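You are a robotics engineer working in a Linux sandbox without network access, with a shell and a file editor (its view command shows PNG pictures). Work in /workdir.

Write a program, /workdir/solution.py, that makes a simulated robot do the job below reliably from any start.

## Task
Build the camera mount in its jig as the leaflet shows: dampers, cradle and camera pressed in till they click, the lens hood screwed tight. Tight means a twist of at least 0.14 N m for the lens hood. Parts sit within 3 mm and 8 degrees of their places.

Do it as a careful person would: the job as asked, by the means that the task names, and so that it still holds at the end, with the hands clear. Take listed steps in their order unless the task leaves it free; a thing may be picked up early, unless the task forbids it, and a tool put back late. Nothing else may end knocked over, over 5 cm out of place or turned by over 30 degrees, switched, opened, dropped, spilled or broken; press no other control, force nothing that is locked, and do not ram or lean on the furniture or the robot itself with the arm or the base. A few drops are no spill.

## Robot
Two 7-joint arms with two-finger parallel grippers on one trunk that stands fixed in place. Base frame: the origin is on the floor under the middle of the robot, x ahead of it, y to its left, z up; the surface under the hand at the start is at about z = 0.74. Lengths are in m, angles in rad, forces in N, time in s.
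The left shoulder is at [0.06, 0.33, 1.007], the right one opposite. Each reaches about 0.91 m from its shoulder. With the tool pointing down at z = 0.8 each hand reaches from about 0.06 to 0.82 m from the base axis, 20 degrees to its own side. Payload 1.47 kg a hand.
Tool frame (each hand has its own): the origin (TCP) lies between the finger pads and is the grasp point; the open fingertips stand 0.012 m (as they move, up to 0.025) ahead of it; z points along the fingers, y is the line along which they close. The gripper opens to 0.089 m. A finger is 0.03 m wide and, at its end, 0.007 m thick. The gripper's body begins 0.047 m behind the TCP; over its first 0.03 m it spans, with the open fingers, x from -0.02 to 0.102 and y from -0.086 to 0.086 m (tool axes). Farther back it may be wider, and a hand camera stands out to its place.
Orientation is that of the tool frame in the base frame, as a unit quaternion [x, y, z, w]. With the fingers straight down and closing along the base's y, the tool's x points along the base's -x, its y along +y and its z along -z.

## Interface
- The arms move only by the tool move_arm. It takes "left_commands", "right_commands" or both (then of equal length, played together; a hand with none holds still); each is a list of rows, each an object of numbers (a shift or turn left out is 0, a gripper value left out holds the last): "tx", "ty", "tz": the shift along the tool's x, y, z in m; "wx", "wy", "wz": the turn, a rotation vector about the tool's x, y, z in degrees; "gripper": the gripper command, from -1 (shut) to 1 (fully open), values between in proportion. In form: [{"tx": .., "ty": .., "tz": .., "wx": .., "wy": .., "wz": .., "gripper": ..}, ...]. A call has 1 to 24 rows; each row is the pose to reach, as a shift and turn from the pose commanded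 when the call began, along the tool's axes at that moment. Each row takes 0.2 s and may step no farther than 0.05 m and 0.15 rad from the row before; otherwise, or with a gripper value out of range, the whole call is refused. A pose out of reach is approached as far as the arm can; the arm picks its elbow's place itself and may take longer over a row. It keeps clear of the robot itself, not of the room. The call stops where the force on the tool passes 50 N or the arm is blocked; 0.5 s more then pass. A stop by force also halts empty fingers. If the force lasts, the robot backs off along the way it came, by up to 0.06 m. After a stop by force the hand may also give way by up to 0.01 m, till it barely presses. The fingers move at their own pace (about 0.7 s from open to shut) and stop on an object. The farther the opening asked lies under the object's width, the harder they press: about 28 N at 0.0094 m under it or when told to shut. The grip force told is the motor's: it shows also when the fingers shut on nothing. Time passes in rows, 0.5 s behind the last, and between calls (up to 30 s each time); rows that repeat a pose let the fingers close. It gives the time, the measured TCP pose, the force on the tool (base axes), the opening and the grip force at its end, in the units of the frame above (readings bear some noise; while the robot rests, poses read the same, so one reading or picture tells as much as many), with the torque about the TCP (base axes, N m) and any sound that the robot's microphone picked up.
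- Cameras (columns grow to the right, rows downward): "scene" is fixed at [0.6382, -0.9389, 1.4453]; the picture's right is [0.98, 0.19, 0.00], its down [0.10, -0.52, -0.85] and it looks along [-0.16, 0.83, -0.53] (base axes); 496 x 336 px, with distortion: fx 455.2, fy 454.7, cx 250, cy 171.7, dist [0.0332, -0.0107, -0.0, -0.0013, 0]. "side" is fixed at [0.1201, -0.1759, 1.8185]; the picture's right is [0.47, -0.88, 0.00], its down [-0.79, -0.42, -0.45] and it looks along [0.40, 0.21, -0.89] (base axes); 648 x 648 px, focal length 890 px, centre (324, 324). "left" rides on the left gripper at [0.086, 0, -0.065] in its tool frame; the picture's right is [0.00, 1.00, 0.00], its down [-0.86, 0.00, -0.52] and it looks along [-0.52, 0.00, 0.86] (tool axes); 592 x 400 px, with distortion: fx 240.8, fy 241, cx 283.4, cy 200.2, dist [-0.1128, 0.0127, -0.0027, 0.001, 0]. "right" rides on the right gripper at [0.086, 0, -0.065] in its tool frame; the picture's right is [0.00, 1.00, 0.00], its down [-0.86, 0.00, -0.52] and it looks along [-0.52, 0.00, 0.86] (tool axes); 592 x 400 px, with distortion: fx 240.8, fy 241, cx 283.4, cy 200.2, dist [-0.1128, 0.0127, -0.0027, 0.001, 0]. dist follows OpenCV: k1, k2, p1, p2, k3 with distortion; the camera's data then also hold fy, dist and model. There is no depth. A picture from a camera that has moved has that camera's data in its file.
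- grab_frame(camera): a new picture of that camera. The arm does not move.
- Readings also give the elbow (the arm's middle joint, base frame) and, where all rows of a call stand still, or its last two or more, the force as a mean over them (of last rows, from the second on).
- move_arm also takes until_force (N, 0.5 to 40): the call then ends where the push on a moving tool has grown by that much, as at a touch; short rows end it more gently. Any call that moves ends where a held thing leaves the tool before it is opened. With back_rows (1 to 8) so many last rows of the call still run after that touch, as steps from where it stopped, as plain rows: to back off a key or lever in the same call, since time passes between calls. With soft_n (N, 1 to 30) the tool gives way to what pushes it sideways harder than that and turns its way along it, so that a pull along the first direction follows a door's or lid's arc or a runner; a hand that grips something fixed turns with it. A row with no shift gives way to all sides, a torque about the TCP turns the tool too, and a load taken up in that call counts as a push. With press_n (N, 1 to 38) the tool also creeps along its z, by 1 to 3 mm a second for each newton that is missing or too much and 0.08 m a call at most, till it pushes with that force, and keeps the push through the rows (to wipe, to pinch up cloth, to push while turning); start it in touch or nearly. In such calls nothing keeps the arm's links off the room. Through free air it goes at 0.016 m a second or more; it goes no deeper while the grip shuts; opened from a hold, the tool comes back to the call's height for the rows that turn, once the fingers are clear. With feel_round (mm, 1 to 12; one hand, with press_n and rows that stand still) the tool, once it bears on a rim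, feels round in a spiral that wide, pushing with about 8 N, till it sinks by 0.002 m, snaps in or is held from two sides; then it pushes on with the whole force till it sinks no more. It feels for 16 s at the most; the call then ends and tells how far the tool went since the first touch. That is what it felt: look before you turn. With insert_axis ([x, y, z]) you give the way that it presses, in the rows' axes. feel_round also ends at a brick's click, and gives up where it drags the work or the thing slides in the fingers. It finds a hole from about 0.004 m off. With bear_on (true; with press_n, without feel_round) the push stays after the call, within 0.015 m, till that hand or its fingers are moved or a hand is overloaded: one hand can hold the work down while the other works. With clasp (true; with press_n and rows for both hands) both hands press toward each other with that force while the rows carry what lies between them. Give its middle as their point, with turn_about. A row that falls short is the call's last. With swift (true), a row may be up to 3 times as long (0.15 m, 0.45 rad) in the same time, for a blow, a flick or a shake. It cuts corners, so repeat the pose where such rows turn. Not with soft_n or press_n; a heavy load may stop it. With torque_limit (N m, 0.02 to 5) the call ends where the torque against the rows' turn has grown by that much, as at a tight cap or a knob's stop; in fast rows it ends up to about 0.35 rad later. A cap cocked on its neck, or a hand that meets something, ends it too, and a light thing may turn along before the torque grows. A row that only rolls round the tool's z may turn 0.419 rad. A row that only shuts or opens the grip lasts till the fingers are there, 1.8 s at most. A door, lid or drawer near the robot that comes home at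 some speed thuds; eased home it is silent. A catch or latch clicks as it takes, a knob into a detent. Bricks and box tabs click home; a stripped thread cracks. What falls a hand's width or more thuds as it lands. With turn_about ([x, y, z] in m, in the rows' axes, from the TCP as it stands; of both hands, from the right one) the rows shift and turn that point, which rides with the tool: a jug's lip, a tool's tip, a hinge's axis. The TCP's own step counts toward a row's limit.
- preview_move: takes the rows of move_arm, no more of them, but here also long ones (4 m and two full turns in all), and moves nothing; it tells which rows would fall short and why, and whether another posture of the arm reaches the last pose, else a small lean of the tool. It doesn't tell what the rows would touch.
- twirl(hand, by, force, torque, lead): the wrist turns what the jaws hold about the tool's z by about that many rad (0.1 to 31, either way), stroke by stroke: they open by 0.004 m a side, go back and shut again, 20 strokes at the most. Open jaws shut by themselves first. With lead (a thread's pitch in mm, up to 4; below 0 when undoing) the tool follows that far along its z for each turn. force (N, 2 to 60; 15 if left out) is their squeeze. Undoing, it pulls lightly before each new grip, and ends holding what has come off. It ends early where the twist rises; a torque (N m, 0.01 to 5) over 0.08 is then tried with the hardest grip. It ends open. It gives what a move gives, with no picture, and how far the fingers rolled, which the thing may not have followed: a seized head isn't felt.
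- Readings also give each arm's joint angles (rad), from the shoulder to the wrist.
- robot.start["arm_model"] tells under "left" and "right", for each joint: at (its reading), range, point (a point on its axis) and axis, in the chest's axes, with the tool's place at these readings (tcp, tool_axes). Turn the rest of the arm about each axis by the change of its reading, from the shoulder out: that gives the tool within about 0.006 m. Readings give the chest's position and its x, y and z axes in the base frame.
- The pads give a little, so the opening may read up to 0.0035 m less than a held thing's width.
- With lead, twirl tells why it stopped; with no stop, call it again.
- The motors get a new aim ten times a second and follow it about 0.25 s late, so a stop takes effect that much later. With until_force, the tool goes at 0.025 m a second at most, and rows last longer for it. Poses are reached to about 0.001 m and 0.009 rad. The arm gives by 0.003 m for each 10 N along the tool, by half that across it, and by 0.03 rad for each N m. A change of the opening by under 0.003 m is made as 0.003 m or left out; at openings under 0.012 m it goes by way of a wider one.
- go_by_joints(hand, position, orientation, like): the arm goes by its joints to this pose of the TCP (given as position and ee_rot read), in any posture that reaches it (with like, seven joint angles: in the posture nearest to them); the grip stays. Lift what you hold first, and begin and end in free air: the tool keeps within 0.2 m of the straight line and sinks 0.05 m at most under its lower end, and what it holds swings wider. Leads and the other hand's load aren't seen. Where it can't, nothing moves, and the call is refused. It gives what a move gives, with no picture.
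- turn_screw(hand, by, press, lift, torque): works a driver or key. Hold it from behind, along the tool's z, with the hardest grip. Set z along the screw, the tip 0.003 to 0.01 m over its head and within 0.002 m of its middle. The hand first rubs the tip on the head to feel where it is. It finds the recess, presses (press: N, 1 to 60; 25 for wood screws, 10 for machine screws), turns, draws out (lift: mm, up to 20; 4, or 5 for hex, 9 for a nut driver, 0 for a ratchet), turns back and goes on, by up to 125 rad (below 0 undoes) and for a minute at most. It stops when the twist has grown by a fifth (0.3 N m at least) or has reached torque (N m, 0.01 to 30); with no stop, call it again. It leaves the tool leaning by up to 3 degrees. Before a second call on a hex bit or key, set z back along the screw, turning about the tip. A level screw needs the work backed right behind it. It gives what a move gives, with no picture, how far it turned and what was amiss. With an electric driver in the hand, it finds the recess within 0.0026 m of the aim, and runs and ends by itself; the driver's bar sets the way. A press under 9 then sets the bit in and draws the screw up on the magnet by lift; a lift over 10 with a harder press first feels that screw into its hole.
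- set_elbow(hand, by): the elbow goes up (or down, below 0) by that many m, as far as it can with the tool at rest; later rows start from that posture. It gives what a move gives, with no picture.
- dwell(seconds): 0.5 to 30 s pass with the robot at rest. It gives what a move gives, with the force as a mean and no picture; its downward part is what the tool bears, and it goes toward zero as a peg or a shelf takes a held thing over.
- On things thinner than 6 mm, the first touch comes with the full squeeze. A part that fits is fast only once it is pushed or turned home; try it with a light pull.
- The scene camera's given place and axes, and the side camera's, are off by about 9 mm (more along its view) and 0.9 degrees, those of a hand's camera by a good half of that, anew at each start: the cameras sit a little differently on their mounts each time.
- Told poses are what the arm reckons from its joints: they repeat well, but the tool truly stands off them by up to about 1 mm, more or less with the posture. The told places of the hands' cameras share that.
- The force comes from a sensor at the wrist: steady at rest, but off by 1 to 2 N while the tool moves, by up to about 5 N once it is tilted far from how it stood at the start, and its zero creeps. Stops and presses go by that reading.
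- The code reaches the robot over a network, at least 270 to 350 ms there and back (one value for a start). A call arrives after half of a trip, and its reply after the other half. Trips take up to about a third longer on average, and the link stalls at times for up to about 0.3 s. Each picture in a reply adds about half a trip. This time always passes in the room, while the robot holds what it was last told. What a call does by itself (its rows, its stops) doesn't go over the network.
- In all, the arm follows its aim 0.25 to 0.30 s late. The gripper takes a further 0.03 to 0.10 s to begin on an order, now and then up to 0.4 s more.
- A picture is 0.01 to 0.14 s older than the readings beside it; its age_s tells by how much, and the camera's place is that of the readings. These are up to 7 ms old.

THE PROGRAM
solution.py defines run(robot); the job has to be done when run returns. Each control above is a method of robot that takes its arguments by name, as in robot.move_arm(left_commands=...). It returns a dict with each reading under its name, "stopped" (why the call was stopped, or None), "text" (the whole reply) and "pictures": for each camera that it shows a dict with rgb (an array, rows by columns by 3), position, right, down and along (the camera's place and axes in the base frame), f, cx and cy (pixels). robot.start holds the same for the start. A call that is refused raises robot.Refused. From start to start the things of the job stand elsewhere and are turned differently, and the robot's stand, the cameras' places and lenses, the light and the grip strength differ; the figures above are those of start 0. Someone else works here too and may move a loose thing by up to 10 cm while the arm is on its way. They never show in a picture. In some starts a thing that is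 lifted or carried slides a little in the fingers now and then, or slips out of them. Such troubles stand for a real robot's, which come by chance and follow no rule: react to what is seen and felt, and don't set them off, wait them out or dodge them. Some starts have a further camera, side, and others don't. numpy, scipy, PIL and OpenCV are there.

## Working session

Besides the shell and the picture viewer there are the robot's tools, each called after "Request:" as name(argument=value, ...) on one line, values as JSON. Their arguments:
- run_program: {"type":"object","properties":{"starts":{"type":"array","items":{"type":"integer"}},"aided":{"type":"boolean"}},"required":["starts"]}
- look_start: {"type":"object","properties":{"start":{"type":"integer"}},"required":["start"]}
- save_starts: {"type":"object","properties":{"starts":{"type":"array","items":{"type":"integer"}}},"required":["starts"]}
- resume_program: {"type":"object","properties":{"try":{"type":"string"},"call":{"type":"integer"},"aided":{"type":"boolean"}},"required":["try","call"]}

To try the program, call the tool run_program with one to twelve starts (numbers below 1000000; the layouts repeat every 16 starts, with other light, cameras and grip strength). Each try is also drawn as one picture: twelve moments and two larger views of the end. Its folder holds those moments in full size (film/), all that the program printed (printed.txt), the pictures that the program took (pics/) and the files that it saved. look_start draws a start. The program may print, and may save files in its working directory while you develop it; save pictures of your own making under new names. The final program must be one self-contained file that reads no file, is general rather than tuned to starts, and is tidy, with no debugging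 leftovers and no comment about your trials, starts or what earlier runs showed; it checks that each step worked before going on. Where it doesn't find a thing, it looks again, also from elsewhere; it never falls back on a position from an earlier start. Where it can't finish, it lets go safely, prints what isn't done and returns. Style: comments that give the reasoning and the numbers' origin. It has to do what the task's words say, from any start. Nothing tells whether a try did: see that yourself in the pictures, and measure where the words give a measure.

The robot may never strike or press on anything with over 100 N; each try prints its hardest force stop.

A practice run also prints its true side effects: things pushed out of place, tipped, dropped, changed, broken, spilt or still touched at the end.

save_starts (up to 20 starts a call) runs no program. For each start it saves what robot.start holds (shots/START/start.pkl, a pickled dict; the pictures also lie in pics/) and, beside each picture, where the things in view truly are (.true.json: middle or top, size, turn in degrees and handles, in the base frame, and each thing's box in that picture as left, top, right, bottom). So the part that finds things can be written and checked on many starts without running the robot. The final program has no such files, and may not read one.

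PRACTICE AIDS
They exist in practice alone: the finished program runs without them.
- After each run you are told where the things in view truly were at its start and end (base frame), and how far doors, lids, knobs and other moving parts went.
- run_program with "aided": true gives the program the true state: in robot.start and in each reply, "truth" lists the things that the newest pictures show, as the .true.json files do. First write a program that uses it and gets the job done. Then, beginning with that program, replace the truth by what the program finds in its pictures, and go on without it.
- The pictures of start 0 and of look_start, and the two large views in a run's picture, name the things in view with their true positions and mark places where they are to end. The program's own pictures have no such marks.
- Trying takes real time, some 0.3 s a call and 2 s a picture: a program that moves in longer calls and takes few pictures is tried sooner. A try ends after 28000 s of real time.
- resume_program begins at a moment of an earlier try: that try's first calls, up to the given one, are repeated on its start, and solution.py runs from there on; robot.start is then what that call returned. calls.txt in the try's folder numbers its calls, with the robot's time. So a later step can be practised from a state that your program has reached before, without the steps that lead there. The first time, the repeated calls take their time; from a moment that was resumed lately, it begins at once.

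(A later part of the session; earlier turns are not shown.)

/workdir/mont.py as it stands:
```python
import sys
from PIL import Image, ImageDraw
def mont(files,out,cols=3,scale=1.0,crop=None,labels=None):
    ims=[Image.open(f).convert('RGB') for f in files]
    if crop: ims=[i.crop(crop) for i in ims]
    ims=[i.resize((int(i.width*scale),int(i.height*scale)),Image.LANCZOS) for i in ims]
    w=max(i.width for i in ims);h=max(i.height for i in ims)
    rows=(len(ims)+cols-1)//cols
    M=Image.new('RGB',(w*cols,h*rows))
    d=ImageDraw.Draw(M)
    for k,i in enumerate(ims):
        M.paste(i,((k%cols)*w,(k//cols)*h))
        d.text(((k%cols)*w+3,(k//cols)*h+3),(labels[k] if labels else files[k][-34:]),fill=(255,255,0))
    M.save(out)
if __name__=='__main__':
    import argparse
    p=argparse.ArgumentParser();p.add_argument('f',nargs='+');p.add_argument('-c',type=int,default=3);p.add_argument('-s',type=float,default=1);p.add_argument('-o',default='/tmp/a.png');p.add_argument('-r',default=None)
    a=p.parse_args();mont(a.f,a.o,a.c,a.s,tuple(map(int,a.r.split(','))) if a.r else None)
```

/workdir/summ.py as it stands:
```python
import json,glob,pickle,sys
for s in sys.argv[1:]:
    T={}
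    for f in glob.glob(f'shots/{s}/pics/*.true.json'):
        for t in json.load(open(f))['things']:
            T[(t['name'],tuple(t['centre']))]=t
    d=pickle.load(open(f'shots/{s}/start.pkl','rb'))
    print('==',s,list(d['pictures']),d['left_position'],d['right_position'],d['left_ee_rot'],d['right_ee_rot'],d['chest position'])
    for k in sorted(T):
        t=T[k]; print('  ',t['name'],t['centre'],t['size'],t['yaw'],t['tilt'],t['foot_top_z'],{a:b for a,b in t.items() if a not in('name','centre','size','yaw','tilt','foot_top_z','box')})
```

View /tmp/a.png

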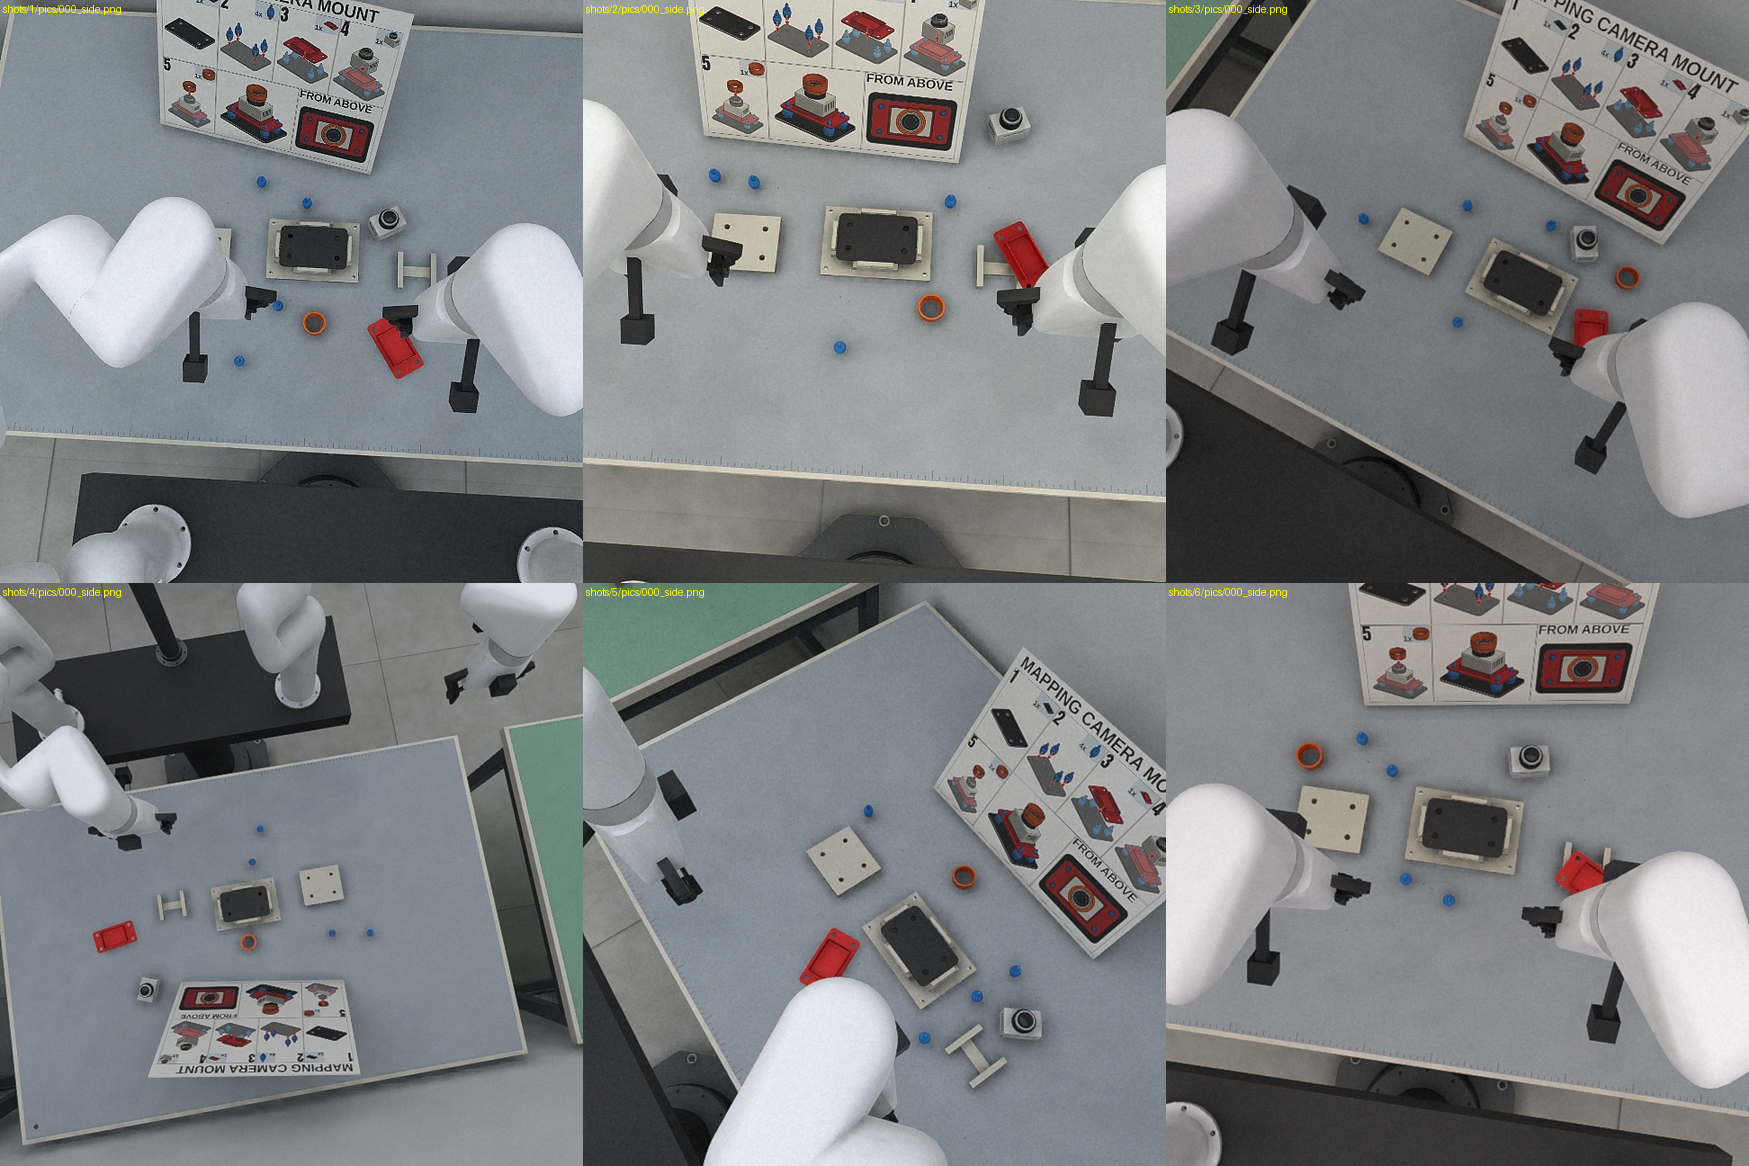

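View /tmp/b.png

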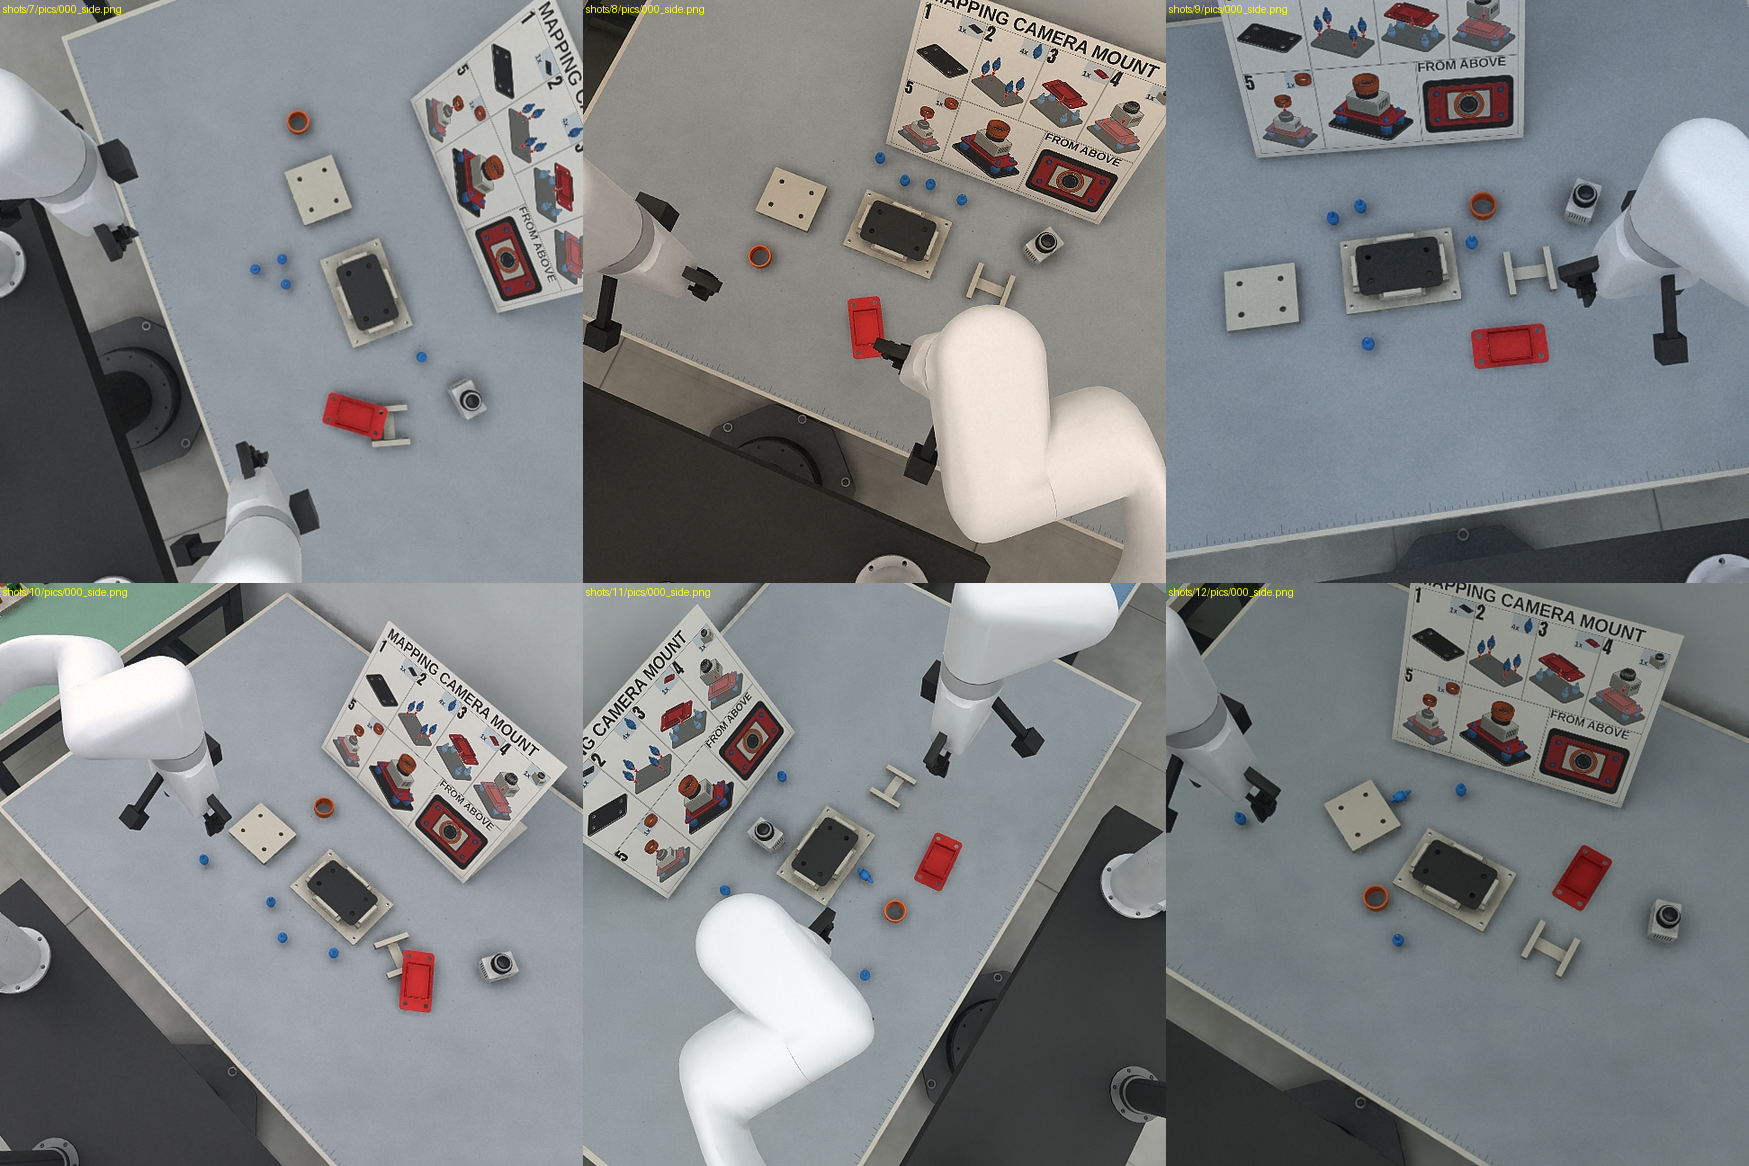

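View /tmp/c.png

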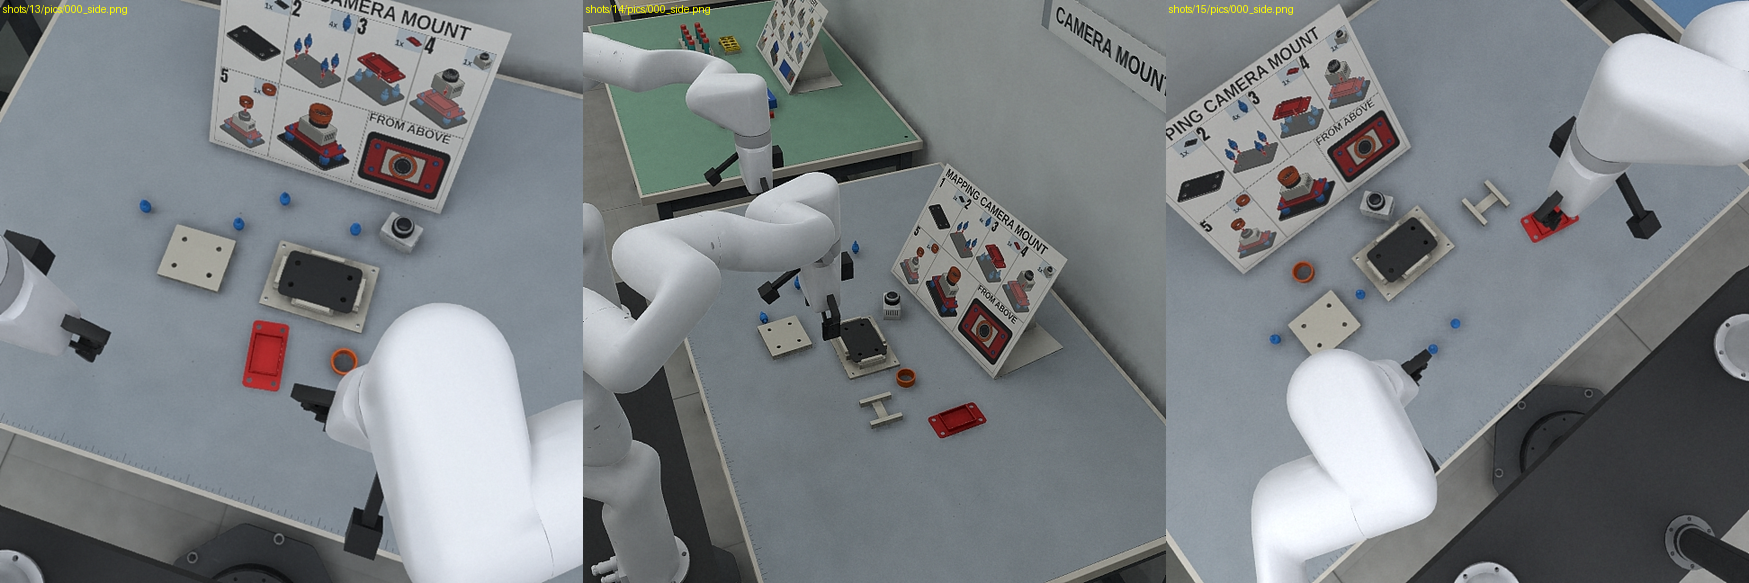

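Request:
look_start(start=11)

```text
time_s: 0.0
left_position: [0.432, 0.165, 1.0518]
left_ee_rot: [0.001, 1.0, -0.001, 0.0]
left_wrist_force: [0.0, 0.0, 0.0]
left_torque: [0.0, 0.0, 0.0]
left_finger_gap: 0.0888
left_grip_force: 0.0
left_joint angles: [0.696, -0.255, -0.246, 2.054, -0.063, 1.333, -2.67]
left_elbow: [0.0489, 0.356, 1.3031]
right_position: [0.4403, -0.2259, 1.0508]
right_ee_rot: [0.0, 1.0, -0.001, -0.001]
right_wrist_force: [0.0, 0.0, 0.0]
right_torque: [0.0, 0.0, 0.0]
right_finger_gap: 0.0888
right_grip_force: 0.0
right_joint angles: [1.663, -0.735, -1.009, 2.053, -0.602, 1.546, -2.328]
right_elbow: [0.12, -0.5009, 1.243]
chest position: [-0.0001, -0.0001, 1.0071]
chest axes: [[1.0, -0.0002, 0.0], [0.0002, 1.0, 0.0], [0.0, 0.0, 1.0]]
pictures: runs/002_start11/pics/000_scene.png, runs/002_start11/pics/000_right.png, runs/002_start11/pics/000_left.png, runs/002_start11/pics/000_side.png
```

Request:
save_starts(starts=[16,27,28,30,43,44,46,18,23,26,100,1001,5002,77777,31415])

```text
shots/16: start.pkl, pics/000_scene.true.json, pics/000_right.true.json, pics/000_left.true.json, pics/000_side.true.json
shots/27: start.pkl, pics/000_scene.true.json, pics/000_right.true.json, pics/000_left.true.json, pics/000_side.true.json
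shots/28: start.pkl, pics/000_scene.true.json, pics/000_right.true.json, pics/000_left.true.json, pics/000_side.true.json
shots/30: start.pkl, pics/000_scene.true.json, pics/000_right.true.json, pics/000_left.true.json, pics/000_side.true.json
shots/43: start.pkl, pics/000_scene.true.json, pics/000_right.true.json, pics/000_left.true.json, pics/000_side.true.json
shots/44: start.pkl, pics/000_scene.true.json, pics/000_right.true.json, pics/000_left.true.json, pics/000_side.true.json
shots/46: start.pkl, pics/000_scene.true.json, pics/000_right.true.json, pics/000_left.true.json, pics/000_side.true.json
shots/18: start.pkl, pics/000_scene.true.json, pics/000_right.true.json, pics/000_left.true.json, pics/000_side.true.json
shots/23: start.pkl, pics/000_scene.true.json, pics/000_right.true.json, pics/000_left.true.json, pics/000_side.true.json
shots/26: start.pkl, pics/000_scene.true.json, pics/000_right.true.json, pics/000_left.true.json, pics/000_side.true.json
shots/100: start.pkl, pics/000_scene.true.json, pics/000_right.true.json, pics/000_left.true.json, pics/000_side.true.json
shots/1001: start.pkl, pics/000_scene.true.json, pics/000_right.true.json, pics/000_left.true.json, pics/000_side.true.json
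shots/5002: start.pkl, pics/000_scene.true.json, pics/000_right.true.json, pics/000_left.true.json, pics/000_side.true.json
shots/77777: start.pkl, pics/000_scene.true.json, pics/000_right.true.json, pics/000_left.true.json, pics/000_side.true.json
shots/31415: start.pkl, pics/000_scene.true.json, pics/000_right.true.json, pics/000_left.true.json, pics/000_side.true.json
```

```bash
cd /workdir && python3 summ.py 16 27 43 28 18 | cut -c1-150; python3 - <<'E'
import pickle,glob
for s in [0,1,2,3,16,27,43,100,1001]:
    d=pickle.load(open(f'shots/{s}/start.pkl','rb'))
    for c in ('left','right','scene','side'):
        p=d['pictures'][c]
        print(s,c,p['rgb'].shape,p['f'],p['cx'],p['cy'],p.get('dist'),p['position'])
E
python3 mont.py runs/002_start11/pics/000_{left,right,scene}.png -c 2 -s 1.4
```

```text
== 16 ['scene', 'right', 'left', 'side'] [0.3956, 0.2399, 1.0386] [0.4433, -0.135, 1.0158] [0.001, 1.0, 0.001, -0.001] [0.001, 1.0, 0.0, 0.001] [-0.00
   camera cradle [0.561, -0.197, 0.747] [0.108, 0.058, 0.013] -65.0 0 [0.74, 0.753] {}
   cradle rest [0.55, -0.1, 0.747] [0.07, 0.068, 0.014] -90.0 0 [0.74, 0.754] {}
   damper holder [0.565, 0.295, 0.747] [0.104, 0.092, 0.014] -90.0 0 [0.74, 0.754] {}
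   hanger plate [0.58, 0.09, 0.764] [0.122, 0.078, 0.004] -90.0 0 [0.762, 0.766] {}
   lens hood [0.463, 0.139, 0.749] [0.041, 0.041, 0.018] -135.0 0 [0.74, 0.758] {}
   mapping camera [0.672, -0.07, 0.766] [0.058, 0.04, 0.052] 32.0 0 [0.74, 0.792] {}
   rubber damper [0.431, 0.067, 0.76] [0.019, 0.019, 0.04] 152.0 0 [0.74, 0.78] {}
   rubber damper [0.529, 0.206, 0.76] [0.019, 0.019, 0.04] 10.0 0 [0.74, 0.78] {}
   rubber damper [0.655, 0.236, 0.76] [0.019, 0.019, 0.04] 63.0 0 [0.74, 0.78] {}
   rubber damper [0.742, 0.134, 0.76] [0.019, 0.019, 0.04] 13.0 0 [0.74, 0.78] {}
== 27 ['scene', 'right', 'left', 'side'] [0.4521, 0.0974, 1.0157] [0.354, -0.1671, 1.1018] [0.0, 1.0, 0.001, -0.001] [0.0, 1.0, 0.0, 0.0] [0.0001, -0.
   camera cradle [0.393, -0.169, 0.747] [0.108, 0.058, 0.013] -82.0 0 [0.74, 0.753] {}
   cradle rest [0.55, -0.25, 0.747] [0.07, 0.068, 0.014] -90.0 0 [0.74, 0.754] {}
   damper holder [0.565, 0.145, 0.747] [0.104, 0.092, 0.014] -90.0 0 [0.74, 0.754] {}
   hanger plate [0.58, -0.06, 0.764] [0.122, 0.078, 0.004] -90.0 0 [0.762, 0.766] {}
   lens hood [0.408, -0.038, 0.749] [0.041, 0.041, 0.018] -47.0 0 [0.74, 0.758] {}
   mapping camera [0.693, -0.025, 0.766] [0.058, 0.04, 0.052] 176.0 0 [0.74, 0.792] {}
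   rubber damper [0.389, 0.09, 0.76] [0.019, 0.019, 0.04] 135.0 0 [0.74, 0.78] {}
   rubber damper [0.492, -0.065, 0.749] [0.019, 0.019, 0.04] 79.0 90 [0.736, 0.762] {}
   rubber damper [0.692, 0.105, 0.76] [0.019, 0.019, 0.04] -175.0 0 [0.74, 0.78] {}
   rubber damper [0.744, -0.143, 0.76] [0.019, 0.019, 0.04] -12.0 0 [0.74, 0.78] {}
== 43 ['scene', 'right', 'left', 'side'] [0.4383, 0.1485, 1.0495] [0.4236, -0.1881, 1.0649] [0.0, 1.0, 0.0, 0.0] [0.001, 1.0, 0.0, 0.001] [0.0001, -0.
   camera cradle [0.393, -0.169, 0.747] [0.108, 0.058, 0.013] -82.0 0 [0.74, 0.753] {}
   cradle rest [0.55, -0.25, 0.747] [0.07, 0.068, 0.014] -90.0 0 [0.74, 0.754] {}
   damper holder [0.565, 0.145, 0.747] [0.104, 0.092, 0.014] -90.0 0 [0.74, 0.754] {}
   hanger plate [0.58, -0.06, 0.764] [0.122, 0.078, 0.004] -90.0 0 [0.762, 0.766] {}
   lens hood [0.408, -0.038, 0.749] [0.041, 0.041, 0.018] -47.0 0 [0.74, 0.758] {}
   mapping camera [0.693, -0.025, 0.766] [0.058, 0.04, 0.052] 176.0 0 [0.74, 0.792] {}
   rubber damper [0.389, 0.09, 0.76] [0.019, 0.019, 0.04] 135.0 0 [0.74, 0.78] {}
   rubber damper [0.492, -0.065, 0.749] [0.019, 0.019, 0.04] 79.0 90 [0.736, 0.762] {}
   rubber damper [0.692, 0.105, 0.76] [0.019, 0.019, 0.04] -175.0 0 [0.74, 0.78] {}
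   rubber damper [0.744, -0.143, 0.76] [0.019, 0.019, 0.04] -12.0 0 [0.74, 0.78] {}
== 28 ['scene', 'right', 'left', 'side'] [0.4308, 0.1695, 1.0707] [0.3335, -0.6226, 1.0654] [0.0, 1.0, 0.0, 0.0] [0.0, 1.0, 0.0, 0.0] [-0.0001, 0.0, 1
   camera cradle [0.687, -0.24, 0.747] [0.108, 0.058, 0.013] -3.0 0 [0.74, 0.753] {}
   damper holder [0.601, 0.133, 0.747] [0.104, 0.092, 0.014] -118.0 0 [0.74, 0.754] {}
   hanger plate [0.58, -0.06, 0.764] [0.122, 0.078, 0.004] -90.0 0 [0.762, 0.766] {}
   lens hood [0.485, 0.032, 0.749] [0.041, 0.041, 0.018] -63.0 0 [0.74, 0.758] {}
   mapping camera [0.675, -0.386, 0.766] [0.058, 0.04, 0.052] 16.0 0 [0.74, 0.792] {}
   rubber damper [0.441, -0.038, 0.76] [0.019, 0.019, 0.04] 40.0 0 [0.74, 0.78] {}
   rubber damper [0.491, 0.304, 0.76] [0.019, 0.019, 0.04] 43.0 0 [0.74, 0.78] {}
   rubber damper [0.666, 0.096, 0.749] [0.019, 0.019, 0.04] -119.0 90 [0.738, 0.76] {}
   rubber damper [0.723, 0.01, 0.76] [0.019, 0.019, 0.04] 128.0 0 [0.74, 0.78] {}
== 18 ['scene', 'right', 'left', 'side'] [0.3407, 0.6163, 1.0349] [0.422, -0.1902, 1.0274] [-0.002, 1.0, 0.002, 0.0] [0.0, 1.0, 0.0, 0.0] [0.0001, 0.0
   camera cradle [0.617, -0.188, 0.76] [0.108, 0.058, 0.013] -148.0 15 [0.74, 0.78] {}
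   cradle rest [0.6, -0.15, 0.747] [0.07, 0.068, 0.014] -90.0 0 [0.74, 0.754] {}
   hanger plate [0.63, 0.04, 0.764] [0.122, 0.078, 0.004] -90.0 0 [0.762, 0.766] {}
   lens hood [0.528, -0.048, 0.749] [0.041, 0.041, 0.018] 111.0 0 [0.74, 0.758] {}
   mapping camera [0.843, -0.16, 0.766] [0.058, 0.04, 0.052] -70.0 0 [0.74, 0.792] {}
   rubber damper [0.457, 0.084, 0.76] [0.019, 0.019, 0.04] -9.0 0 [0.74, 0.78] {}
   rubber damper [0.703, -0.071, 0.76] [0.019, 0.019, 0.04] -146.0 0 [0.74, 0.78] {}
   rubber damper [0.716, 0.241, 0.76] [0.019, 0.019, 0.04] 75.0 0 [0.74, 0.78] {}
   rubber damper [0.724, 0.305, 0.76] [0.019, 0.019, 0.04] 10.0 0 [0.74, 0.78] {}
0 left (400, 592, 3) 240.8 283.4 200.2 [-0.1128  0.0127 -0.0027  0.001   0.    ] [0.3634 0.2172 1.0788]
0 right (400, 592, 3) 240.8 283.4 200.2 [-0.1128  0.0127 -0.0027  0.001   0.    ] [ 0.2998 -0.5614  1.1351]
0 scene (336, 496, 3) 455.2 250.0 171.7 [ 0.0332 -0.0107 -0.     -0.0013  0.    ] [ 0.6382 -0.9389  1.4453]
0 side (648, 648, 3) 890.2 324.0 324.0 None [ 0.1201 -0.1759  1.8185]
1 left (400, 592, 3) 240.8 283.4 200.2 [-0.1128  0.0127 -0.0027  0.001   0.    ] [0.3176 0.226  1.0996]
1 right (400, 592, 3) 240.8 283.4 200.2 [-0.1128  0.0127 -0.0027  0.001   0.    ] [ 0.3    -0.0684  1.1281]
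1 scene (336, 496, 3) 455.2 250.0 171.7 [ 0.0332 -0.0107 -0.     -0.0013  0.    ] [0.325  0.7652 1.4939]
1 side (648, 648, 3) 658.0 324.0 324.0 None [0.2374 0.1184 1.7751]
2 left (400, 592, 3) 240.8 283.4 200.2 [-0.1128  0.0127 -0.0027  0.001   0.    ] [0.3876 0.2534 1.0877]
2 right (400, 592, 3) 240.8 283.4 200.2 [-0.1128  0.0127 -0.0027  0.001   0.    ] [ 0.3428 -0.1718  1.1207]
2 scene (336, 496, 3) 354.6 250.0 171.7 [ 0.0332 -0.0107 -0.     -0.0013  0.    ] [0.9479 0.3495 1.6279]
2 side (648, 648, 3) 762.7 324.0 324.0 None [0.2265 0.0156 1.7381]
3 left (400, 592, 3) 240.8 283.4 200.2 [-0.1128  0.0127 -0.0027  0.001   0.    ] [0.2913 0.1041 1.1499]
3 right (400, 592, 3) 240.8 283.4 200.2 [-0.1128  0.0127 -0.0027  0.001   0.    ] [ 0.3534 -0.258   1.0677]
3 scene (336, 496, 3) 404.7 250.0 171.7 [ 0.0332 -0.0107 -0.     -0.0013  0.    ] [0.403  0.5862 1.3879]
3 side (648, 648, 3) 605.2 324.0 324.0 None [ 0.3122 -0.1279  1.6836]
16 left (400, 592, 3) 240.8 283.4 200.2 [-0.1128  0.0127 -0.0027  0.001   0.    ] [0.3095 0.2395 1.1037]
16 right (400, 592, 3) 240.8 283.4 200.2 [-0.1128  0.0127 -0.0027  0.001   0.    ] [ 0.3565 -0.1348  1.0808]
16 scene (336, 496, 3) 374.7 250.0 171.7 [ 0.0332 -0.0107 -0.     -0.0013  0.    ] [0.954  0.5106 1.452 ]
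16 side (648, 648, 3) 637.2 324.0 324.0 None [0.3411 0.1424 1.7587]
27 left (400, 592, 3) 240.8 283.4 200.2 [-0.1128  0.0127 -0.0027  0.001   0.    ] [0.3662 0.0975 1.0807]
27 right (400, 592, 3) 240.8 283.4 200.2 [-0.1128  0.0127 -0.0027  0.001   0.    ] [ 0.2683 -0.1671  1.1672]
27 scene (336, 496, 3) 455.2 250.0 171.7 [ 0.0332 -0.0107 -0.     -0.0013  0.    ] [0.13   0.5739 1.3473]
27 side (648, 648, 3) 643.8 324.0 324.0 None [ 0.2066 -0.0673  1.7143]
43 left (400, 592, 3) 240.8 283.4 200.2 [-0.1128  0.0127 -0.0027  0.001   0.    ] [0.3523 0.1482 1.1145]
43 right (400, 592, 3) 240.8 283.4 200.2 [-0.1128  0.0127 -0.0027  0.001   0.    ] [ 0.3369 -0.1886  1.1305]
43 scene (336, 496, 3) 437.0 250.0 171.7 [ 0.0332 -0.0107 -0.     -0.0013  0.    ] [ 0.4073 -0.6478  1.4765]
43 side (648, 648, 3) 890.2 324.0 324.0 None [0.2158 0.1096 2.0646]
100 left (400, 592, 3) 240.8 283.4 200.2 [-0.1128  0.0127 -0.0027  0.001   0.    ] [0.3166 0.2267 1.1688]
100 right (400, 592, 3) 240.8 283.4 200.2 [-0.1128  0.0127 -0.0027  0.001   0.    ] [ 0.4051 -0.6124  1.0905]
100 scene (336, 496, 3) 455.2 250.0 171.7 [ 0.0332 -0.0107 -0.     -0.0013  0.    ] [ 0.1346 -0.4816  1.6928]
100 side (648, 648, 3) 496.3 324.0 324.0 None [0.8379 0.1269 1.8659]
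1001 left (400, 592, 3) 240.8 283.4 200.2 [-0.1128  0.0127 -0.0027  0.001   0.    ] [0.2892 0.1109 1.129 ]
1001 right (400, 592, 3) 240.8 283.4 200.2 [-0.1128  0.0127 -0.0027  0.001   0.    ] [ 0.3463 -0.1625  1.1077]
1001 scene (336, 496, 3) 455.2 250.0 171.7 [ 0.0332 -0.0107 -0.     -0.0013  0.    ] [0.3831 0.5951 1.4595]
1001 side (648, 648, 3) 683.4 324.0 324.0 None [ 0.2857 -0.1529  1.7399]
```

View /tmp/a.png

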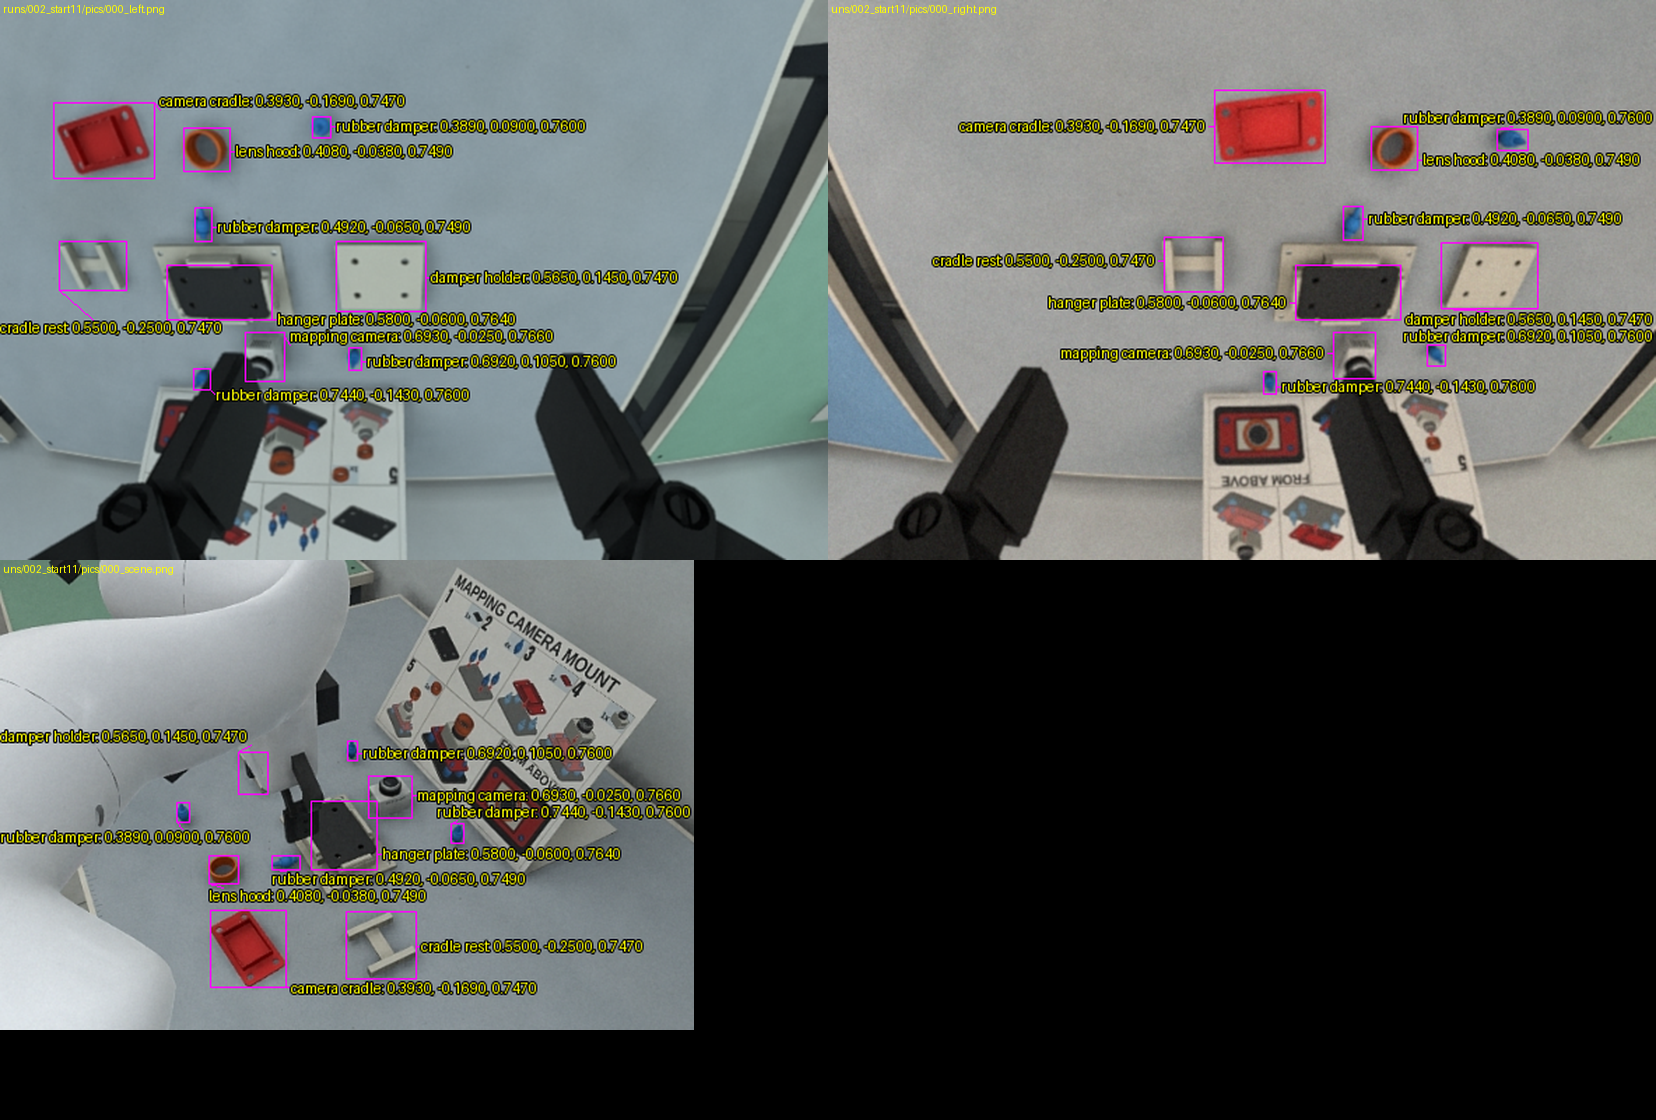

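```bash
mkdir -p /workdir/dev && cd /workdir && cat > dev/probe_lib.py <<'E'
import numpy as np, pickle, time
from scipy.spatial.transform import Rotation as Rot
def down(yaw=0,pitch=0):
    """tool down; yaw deg about base z; pitch about tool y"""
    return Rot.from_euler('z',yaw,degrees=True).as_matrix()@np.diag([-1.,1,-1])@Rot.from_euler('y',pitch,degrees=True).as_matrix()
class H:
    def __init__(s,robot):
        s.r=robot; s.last=robot.start; s.log=[]
    def pose(s,h):
        return np.array(s.last[h+'_position']),Rot.from_quat(s.last[h+'_ee_rot']).as_matrix()
    def show(s,h,tag=''):
        L=s.last
        print(tag,'t',L['time_s'],L[h+'_position'],L[h+'_ee_rot'],'F',L[h+'_wrist_force'],'T',L[h+'_torque'],'gap',L[h+'_finger_gap'],L[h+'_grip_force'],'stop',L['stopped'],{k:v for k,v in L.items() if not k.startswith(('left','right','chest','time_s','stopped','text','pictures','truth'))})
    def call(s,h,rows,**k):
        s.last=s.r.move_arm(**{h+'_commands':rows},**k); return s.last
    def go(s,h,p,R=None,g=None,step=0.04,**k):
        for it in range(4):
            p0,R0=s.pose(h)
            if R is None:R=R0
            d=R0.T@(np.array(p)-p0); w=Rot.from_matrix(R0.T@R).as_rotvec()
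            n=int(max(1,np.ceil(np.linalg.norm(d)/step),np.ceil(np.linalg.norm(w)/0.14)))
            rows=[]
            for i in range(1,min(n,24)+1):
                a=i/n; r=dict(zip(('tx','ty','tz','wx','wy','wz'),map(float,list(d*a)+list(np.degrees(w*a)))))
                if g is not None:r['gripper']=g
                rows.append(r)
            s.call(h,rows,**k)
            if n<=24 or s.last['stopped']:break
        return s.last
    def grip(s,h,gap):
        g=-1 if gap<=0 else min(1,gap/0.0888*2-1)
        return s.call(h,[{'gripper':g}])
    def pic(s,cam,tag=''):
        r=s.r.grab_frame(camera=cam)
        s.log.append(dict(tag=tag,cam=cam,pic=r['pictures'][cam],state={k:v for k,v in s.last.items() if k not in('pictures',)},truth=r.get('truth')))
        return r
    def save(s):
        pickle.dump(s.log,open('log.pkl','wb'))
    def truth(s,name=None):
        r=s.r.grab_frame(camera='side')
        T=r['truth']; T=T['things'] if isinstance(T,dict) else T
        for t in T:
            if name is None or name in t['name']: print('   ',{k:v for k,v in t.items() if k not in('box','size')})
E
cat dev/probe_lib.py > solution.py; cat >> solution.py <<'E'
def run(robot):
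    import os
    print(os.getcwd(), os.path.exists('/workdir/dev/probe_lib.py'))
    s=H(robot)
    print(robot.start.get('truth'))
    t=time.time()
    r=s.go('left',[0.50,0.09,0.90],down(0))
    print(r['text'], list(r), list(r['pictures']), time.time()-t)
    r=s.pic('left','a'); print(r['text'],list(r),time.time()-t)
    for yaw,pitch,p in [(0,0,[0.58,0.09,0.83]),(0,25,[0.58,0.09,0.83]),(0,-25,[0.58,0.09,0.83]),(60,0,[0.58,0.09,0.83]),(-60,0,[0.58,0.09,0.83]),(0,0,[0.463,0.139,0.81]),(0,25,[0.463,0.139,0.81]),(0,0,[0.431,0.067,0.81]),(0,-30,[0.431,0.067,0.81])]:
        s.go('left',p,down(yaw,pitch)); s.show('left'); s.pic('left')
    s.go('left',[0.45,0.35,1.0],down(0))
    for yaw,pitch,p in [(0,0,[0.50,-0.3,0.95]),(0,0,[0.561,-0.197,0.81]),(0,25,[0.561,-0.197,0.81]),(0,0,[0.65,-0.07,0.85]),(0,-20,[0.66,-0.07,0.85]),(60,0,[0.66,-0.07,0.85])]:
        s.go('right',p,down(yaw,pitch)); s.show('right'); s.pic('right')
    print(robot.preview_move(right_commands=[{'tx':-0.1},{'tx':-0.3}]))
    s.save()
E
```

```text
(no output)
```

Request:
run_program(starts=[0], aided=true)

```text
start 0: the program ran to its end; ended at 46 s after 34 calls; force stops 0; side effects: none; picture: runs/004_start0/film.png
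truly, at the start (base frame, m): rubber damper middle [0.655, 0.236, 0.76], turned 63.0 degrees; rubber damper middle [0.431, 0.067, 0.76], turned 152.0 degrees; rubber damper middle [0.742, 0.134, 0.76], turned 13.0 degrees; rubber damper middle [0.529, 0.206, 0.76], turned 10.0 degrees; camera cradle middle [0.561, -0.197, 0.747], turned -65.0 degrees; mapping camera middle [0.672, -0.07, 0.766], turned 32.0 degrees; lens hood middle [0.463, 0.139, 0.749], turned -135.0 degrees; damper holder middle [0.565, 0.295, 0.747], turned -90.0 degrees; hanger plate middle [0.58, 0.09, 0.764], turned -90.0 degrees; cradle rest middle [0.55, -0.1, 0.747], turned -90.0 degrees
truly, at the end (base frame, m): rubber damper middle [0.655, 0.236, 0.76], turned 63.0 degrees; rubber damper middle [0.431, 0.067, 0.76], turned 152.0 degrees; rubber damper middle [0.742, 0.134, 0.76], turned 13.0 degrees; rubber damper middle [0.529, 0.206, 0.76], turned 10.0 degrees; camera cradle middle [0.561, -0.197, 0.747], turned -65.0 degrees; mapping camera middle [0.672, -0.07, 0.766], turned 32.0 degrees; lens hood middle [0.463, 0.139, 0.749], turned -135.0 degrees; cradle rest middle [0.55, -0.1, 0.747], turned -90.0 degrees; hanger plate middle [0.58, 0.09, 0.764], turned -90.0 degrees; damper holder middle [0.565, 0.295, 0.747], turned -90.0 degrees; mount leaflet middle [0.874, 0.148, 0.873], turned -88.0 degrees
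[-0.03, 0.05, 0.0] gap 0.0888 0.0 stop None {}
 t 36.6 [0.5604, -0.1963, 0.8105] [-0.001, 0.977, 0.0, -0.211] F [-0.4, 0.7, -0.3] T [-0.09, -0.04, 0.04] gap 0.0888 0.0 stop None {}
 t 39.4 [0.6505, -0.0718, 0.8494] [0.002, 1.0, 0.002, -0.003] F [0.0, 0.0, 0.0] T [0.0, 0.01, 0.0] gap 0.0888 0.1 stop None {}
 t 42.1 [0.66, -0.0685, 0.8495] [-0.002, 0.985, -0.001, 0.174] F [0.3, -0.2, 0.2] T [0.03, 0.05, 0.01] gap 0.0888 0.1 stop None {}
 t 45.0 [0.6602, -0.0699, 0.8506] [-0.501, 0.865, -0.002, -0.001] F [-0.2, 0.2, 0.0] T [-0.03, -0.02, 0.0] gap 0.0888 0.0 stop None {}
{'stopped': None, 'text': 'right hand would fall short: row 1, 2 (row 1: the arm is stretched; short by 0.021 m and 0.0 rad; no clear posture reaches the last pose from here)', 'right hand would fall short': 'row 1, 2 (row 1: the arm is stretched; short by 0.021 m and 0.0 rad; no clear posture reaches the last pose from here)', 'truth': [{'name': 'rubber damper', 'centre': [0.655, 0.236, 0.76], 'size': [0.019, 0.019, 0.04], 'yaw': 63.0, 'tilt': 0, 'foot_top_z': [0.74, 0.78]}, {'name': 'rubber damper', 'centre': [0.431, 0.067, 0.76], 'size': [0.019, 0.019, 0.04], 'yaw': 152.0, 'tilt': 0, 'foot_top_z': [0.74, 0.78]}, {'name': 'rubber damper', 'centre': [0.742, 0.134, 0.76], 'size': [0.019, 0.019, 0.04], 'yaw': 13.0, 'tilt': 0, 'foot_top_z': [0.74, 0.78]}, {'name': 'rubber damper', 'centre': [0.529, 0.206, 0.76], 'size': [0.019, 0.019, 0.04], 'yaw': 10.0, 'tilt': 0, 'foot_top_z': [0.74, 0.78]}, {'name': 'camera cradle', 'centre': [0.561, -0.197, 0.747], 'size': [0.108, 0.058, 0.013], 'yaw': -65.0, 'tilt': 0, 'foot_top_z': [0.74, 0.753]}, {'name': 'mapping camera', 'centre': [0.672, -0.07, 0.766], 'size': [0.058, 0.04, 0.052], 'yaw': 32.0, 'tilt': 0, 'foot_top_z': [0.74, 0.792]}, {'name': 'lens hood', 'centre':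 [0.463, 0.139, 0.749], 'size': [0.041, 0.041, 0.018], 'yaw': -135.0, 'tilt': 0, 'foot_top_z': [0.74, 0.758]}, {'name': 'cradle rest', 'centre': [0.55, -0.1, 0.747], 'size': [0.07, 0.068, 0.014], 'yaw': -90.0, 'tilt': 0, 'foot_top_z': [0.74, 0.754]}, {'name': 'hanger plate', 'centre': [0.58, 0.09, 0.764], 'size': [0.122, 0.078, 0.004], 'yaw': -90.0, 'tilt': 0, 'foot_top_z': [0.762, 0.766]}, {'name': 'damper holder', 'centre': [0.565, 0.295, 0.747], 'size': [0.104, 0.092, 0.014], 'yaw': -90.0, 'tilt': 0, 'foot_top_z': [0.74, 0.754]}, {'name': 'mount leaflet', 'centre': [0.874, 0.148, 0.873], 'size': [0.42, 0.193, 0.265], 'yaw': -88.0, 'tilt': 0, 'foot_top_z': [0.74, 1.005]}], 'pictures': {}}
```

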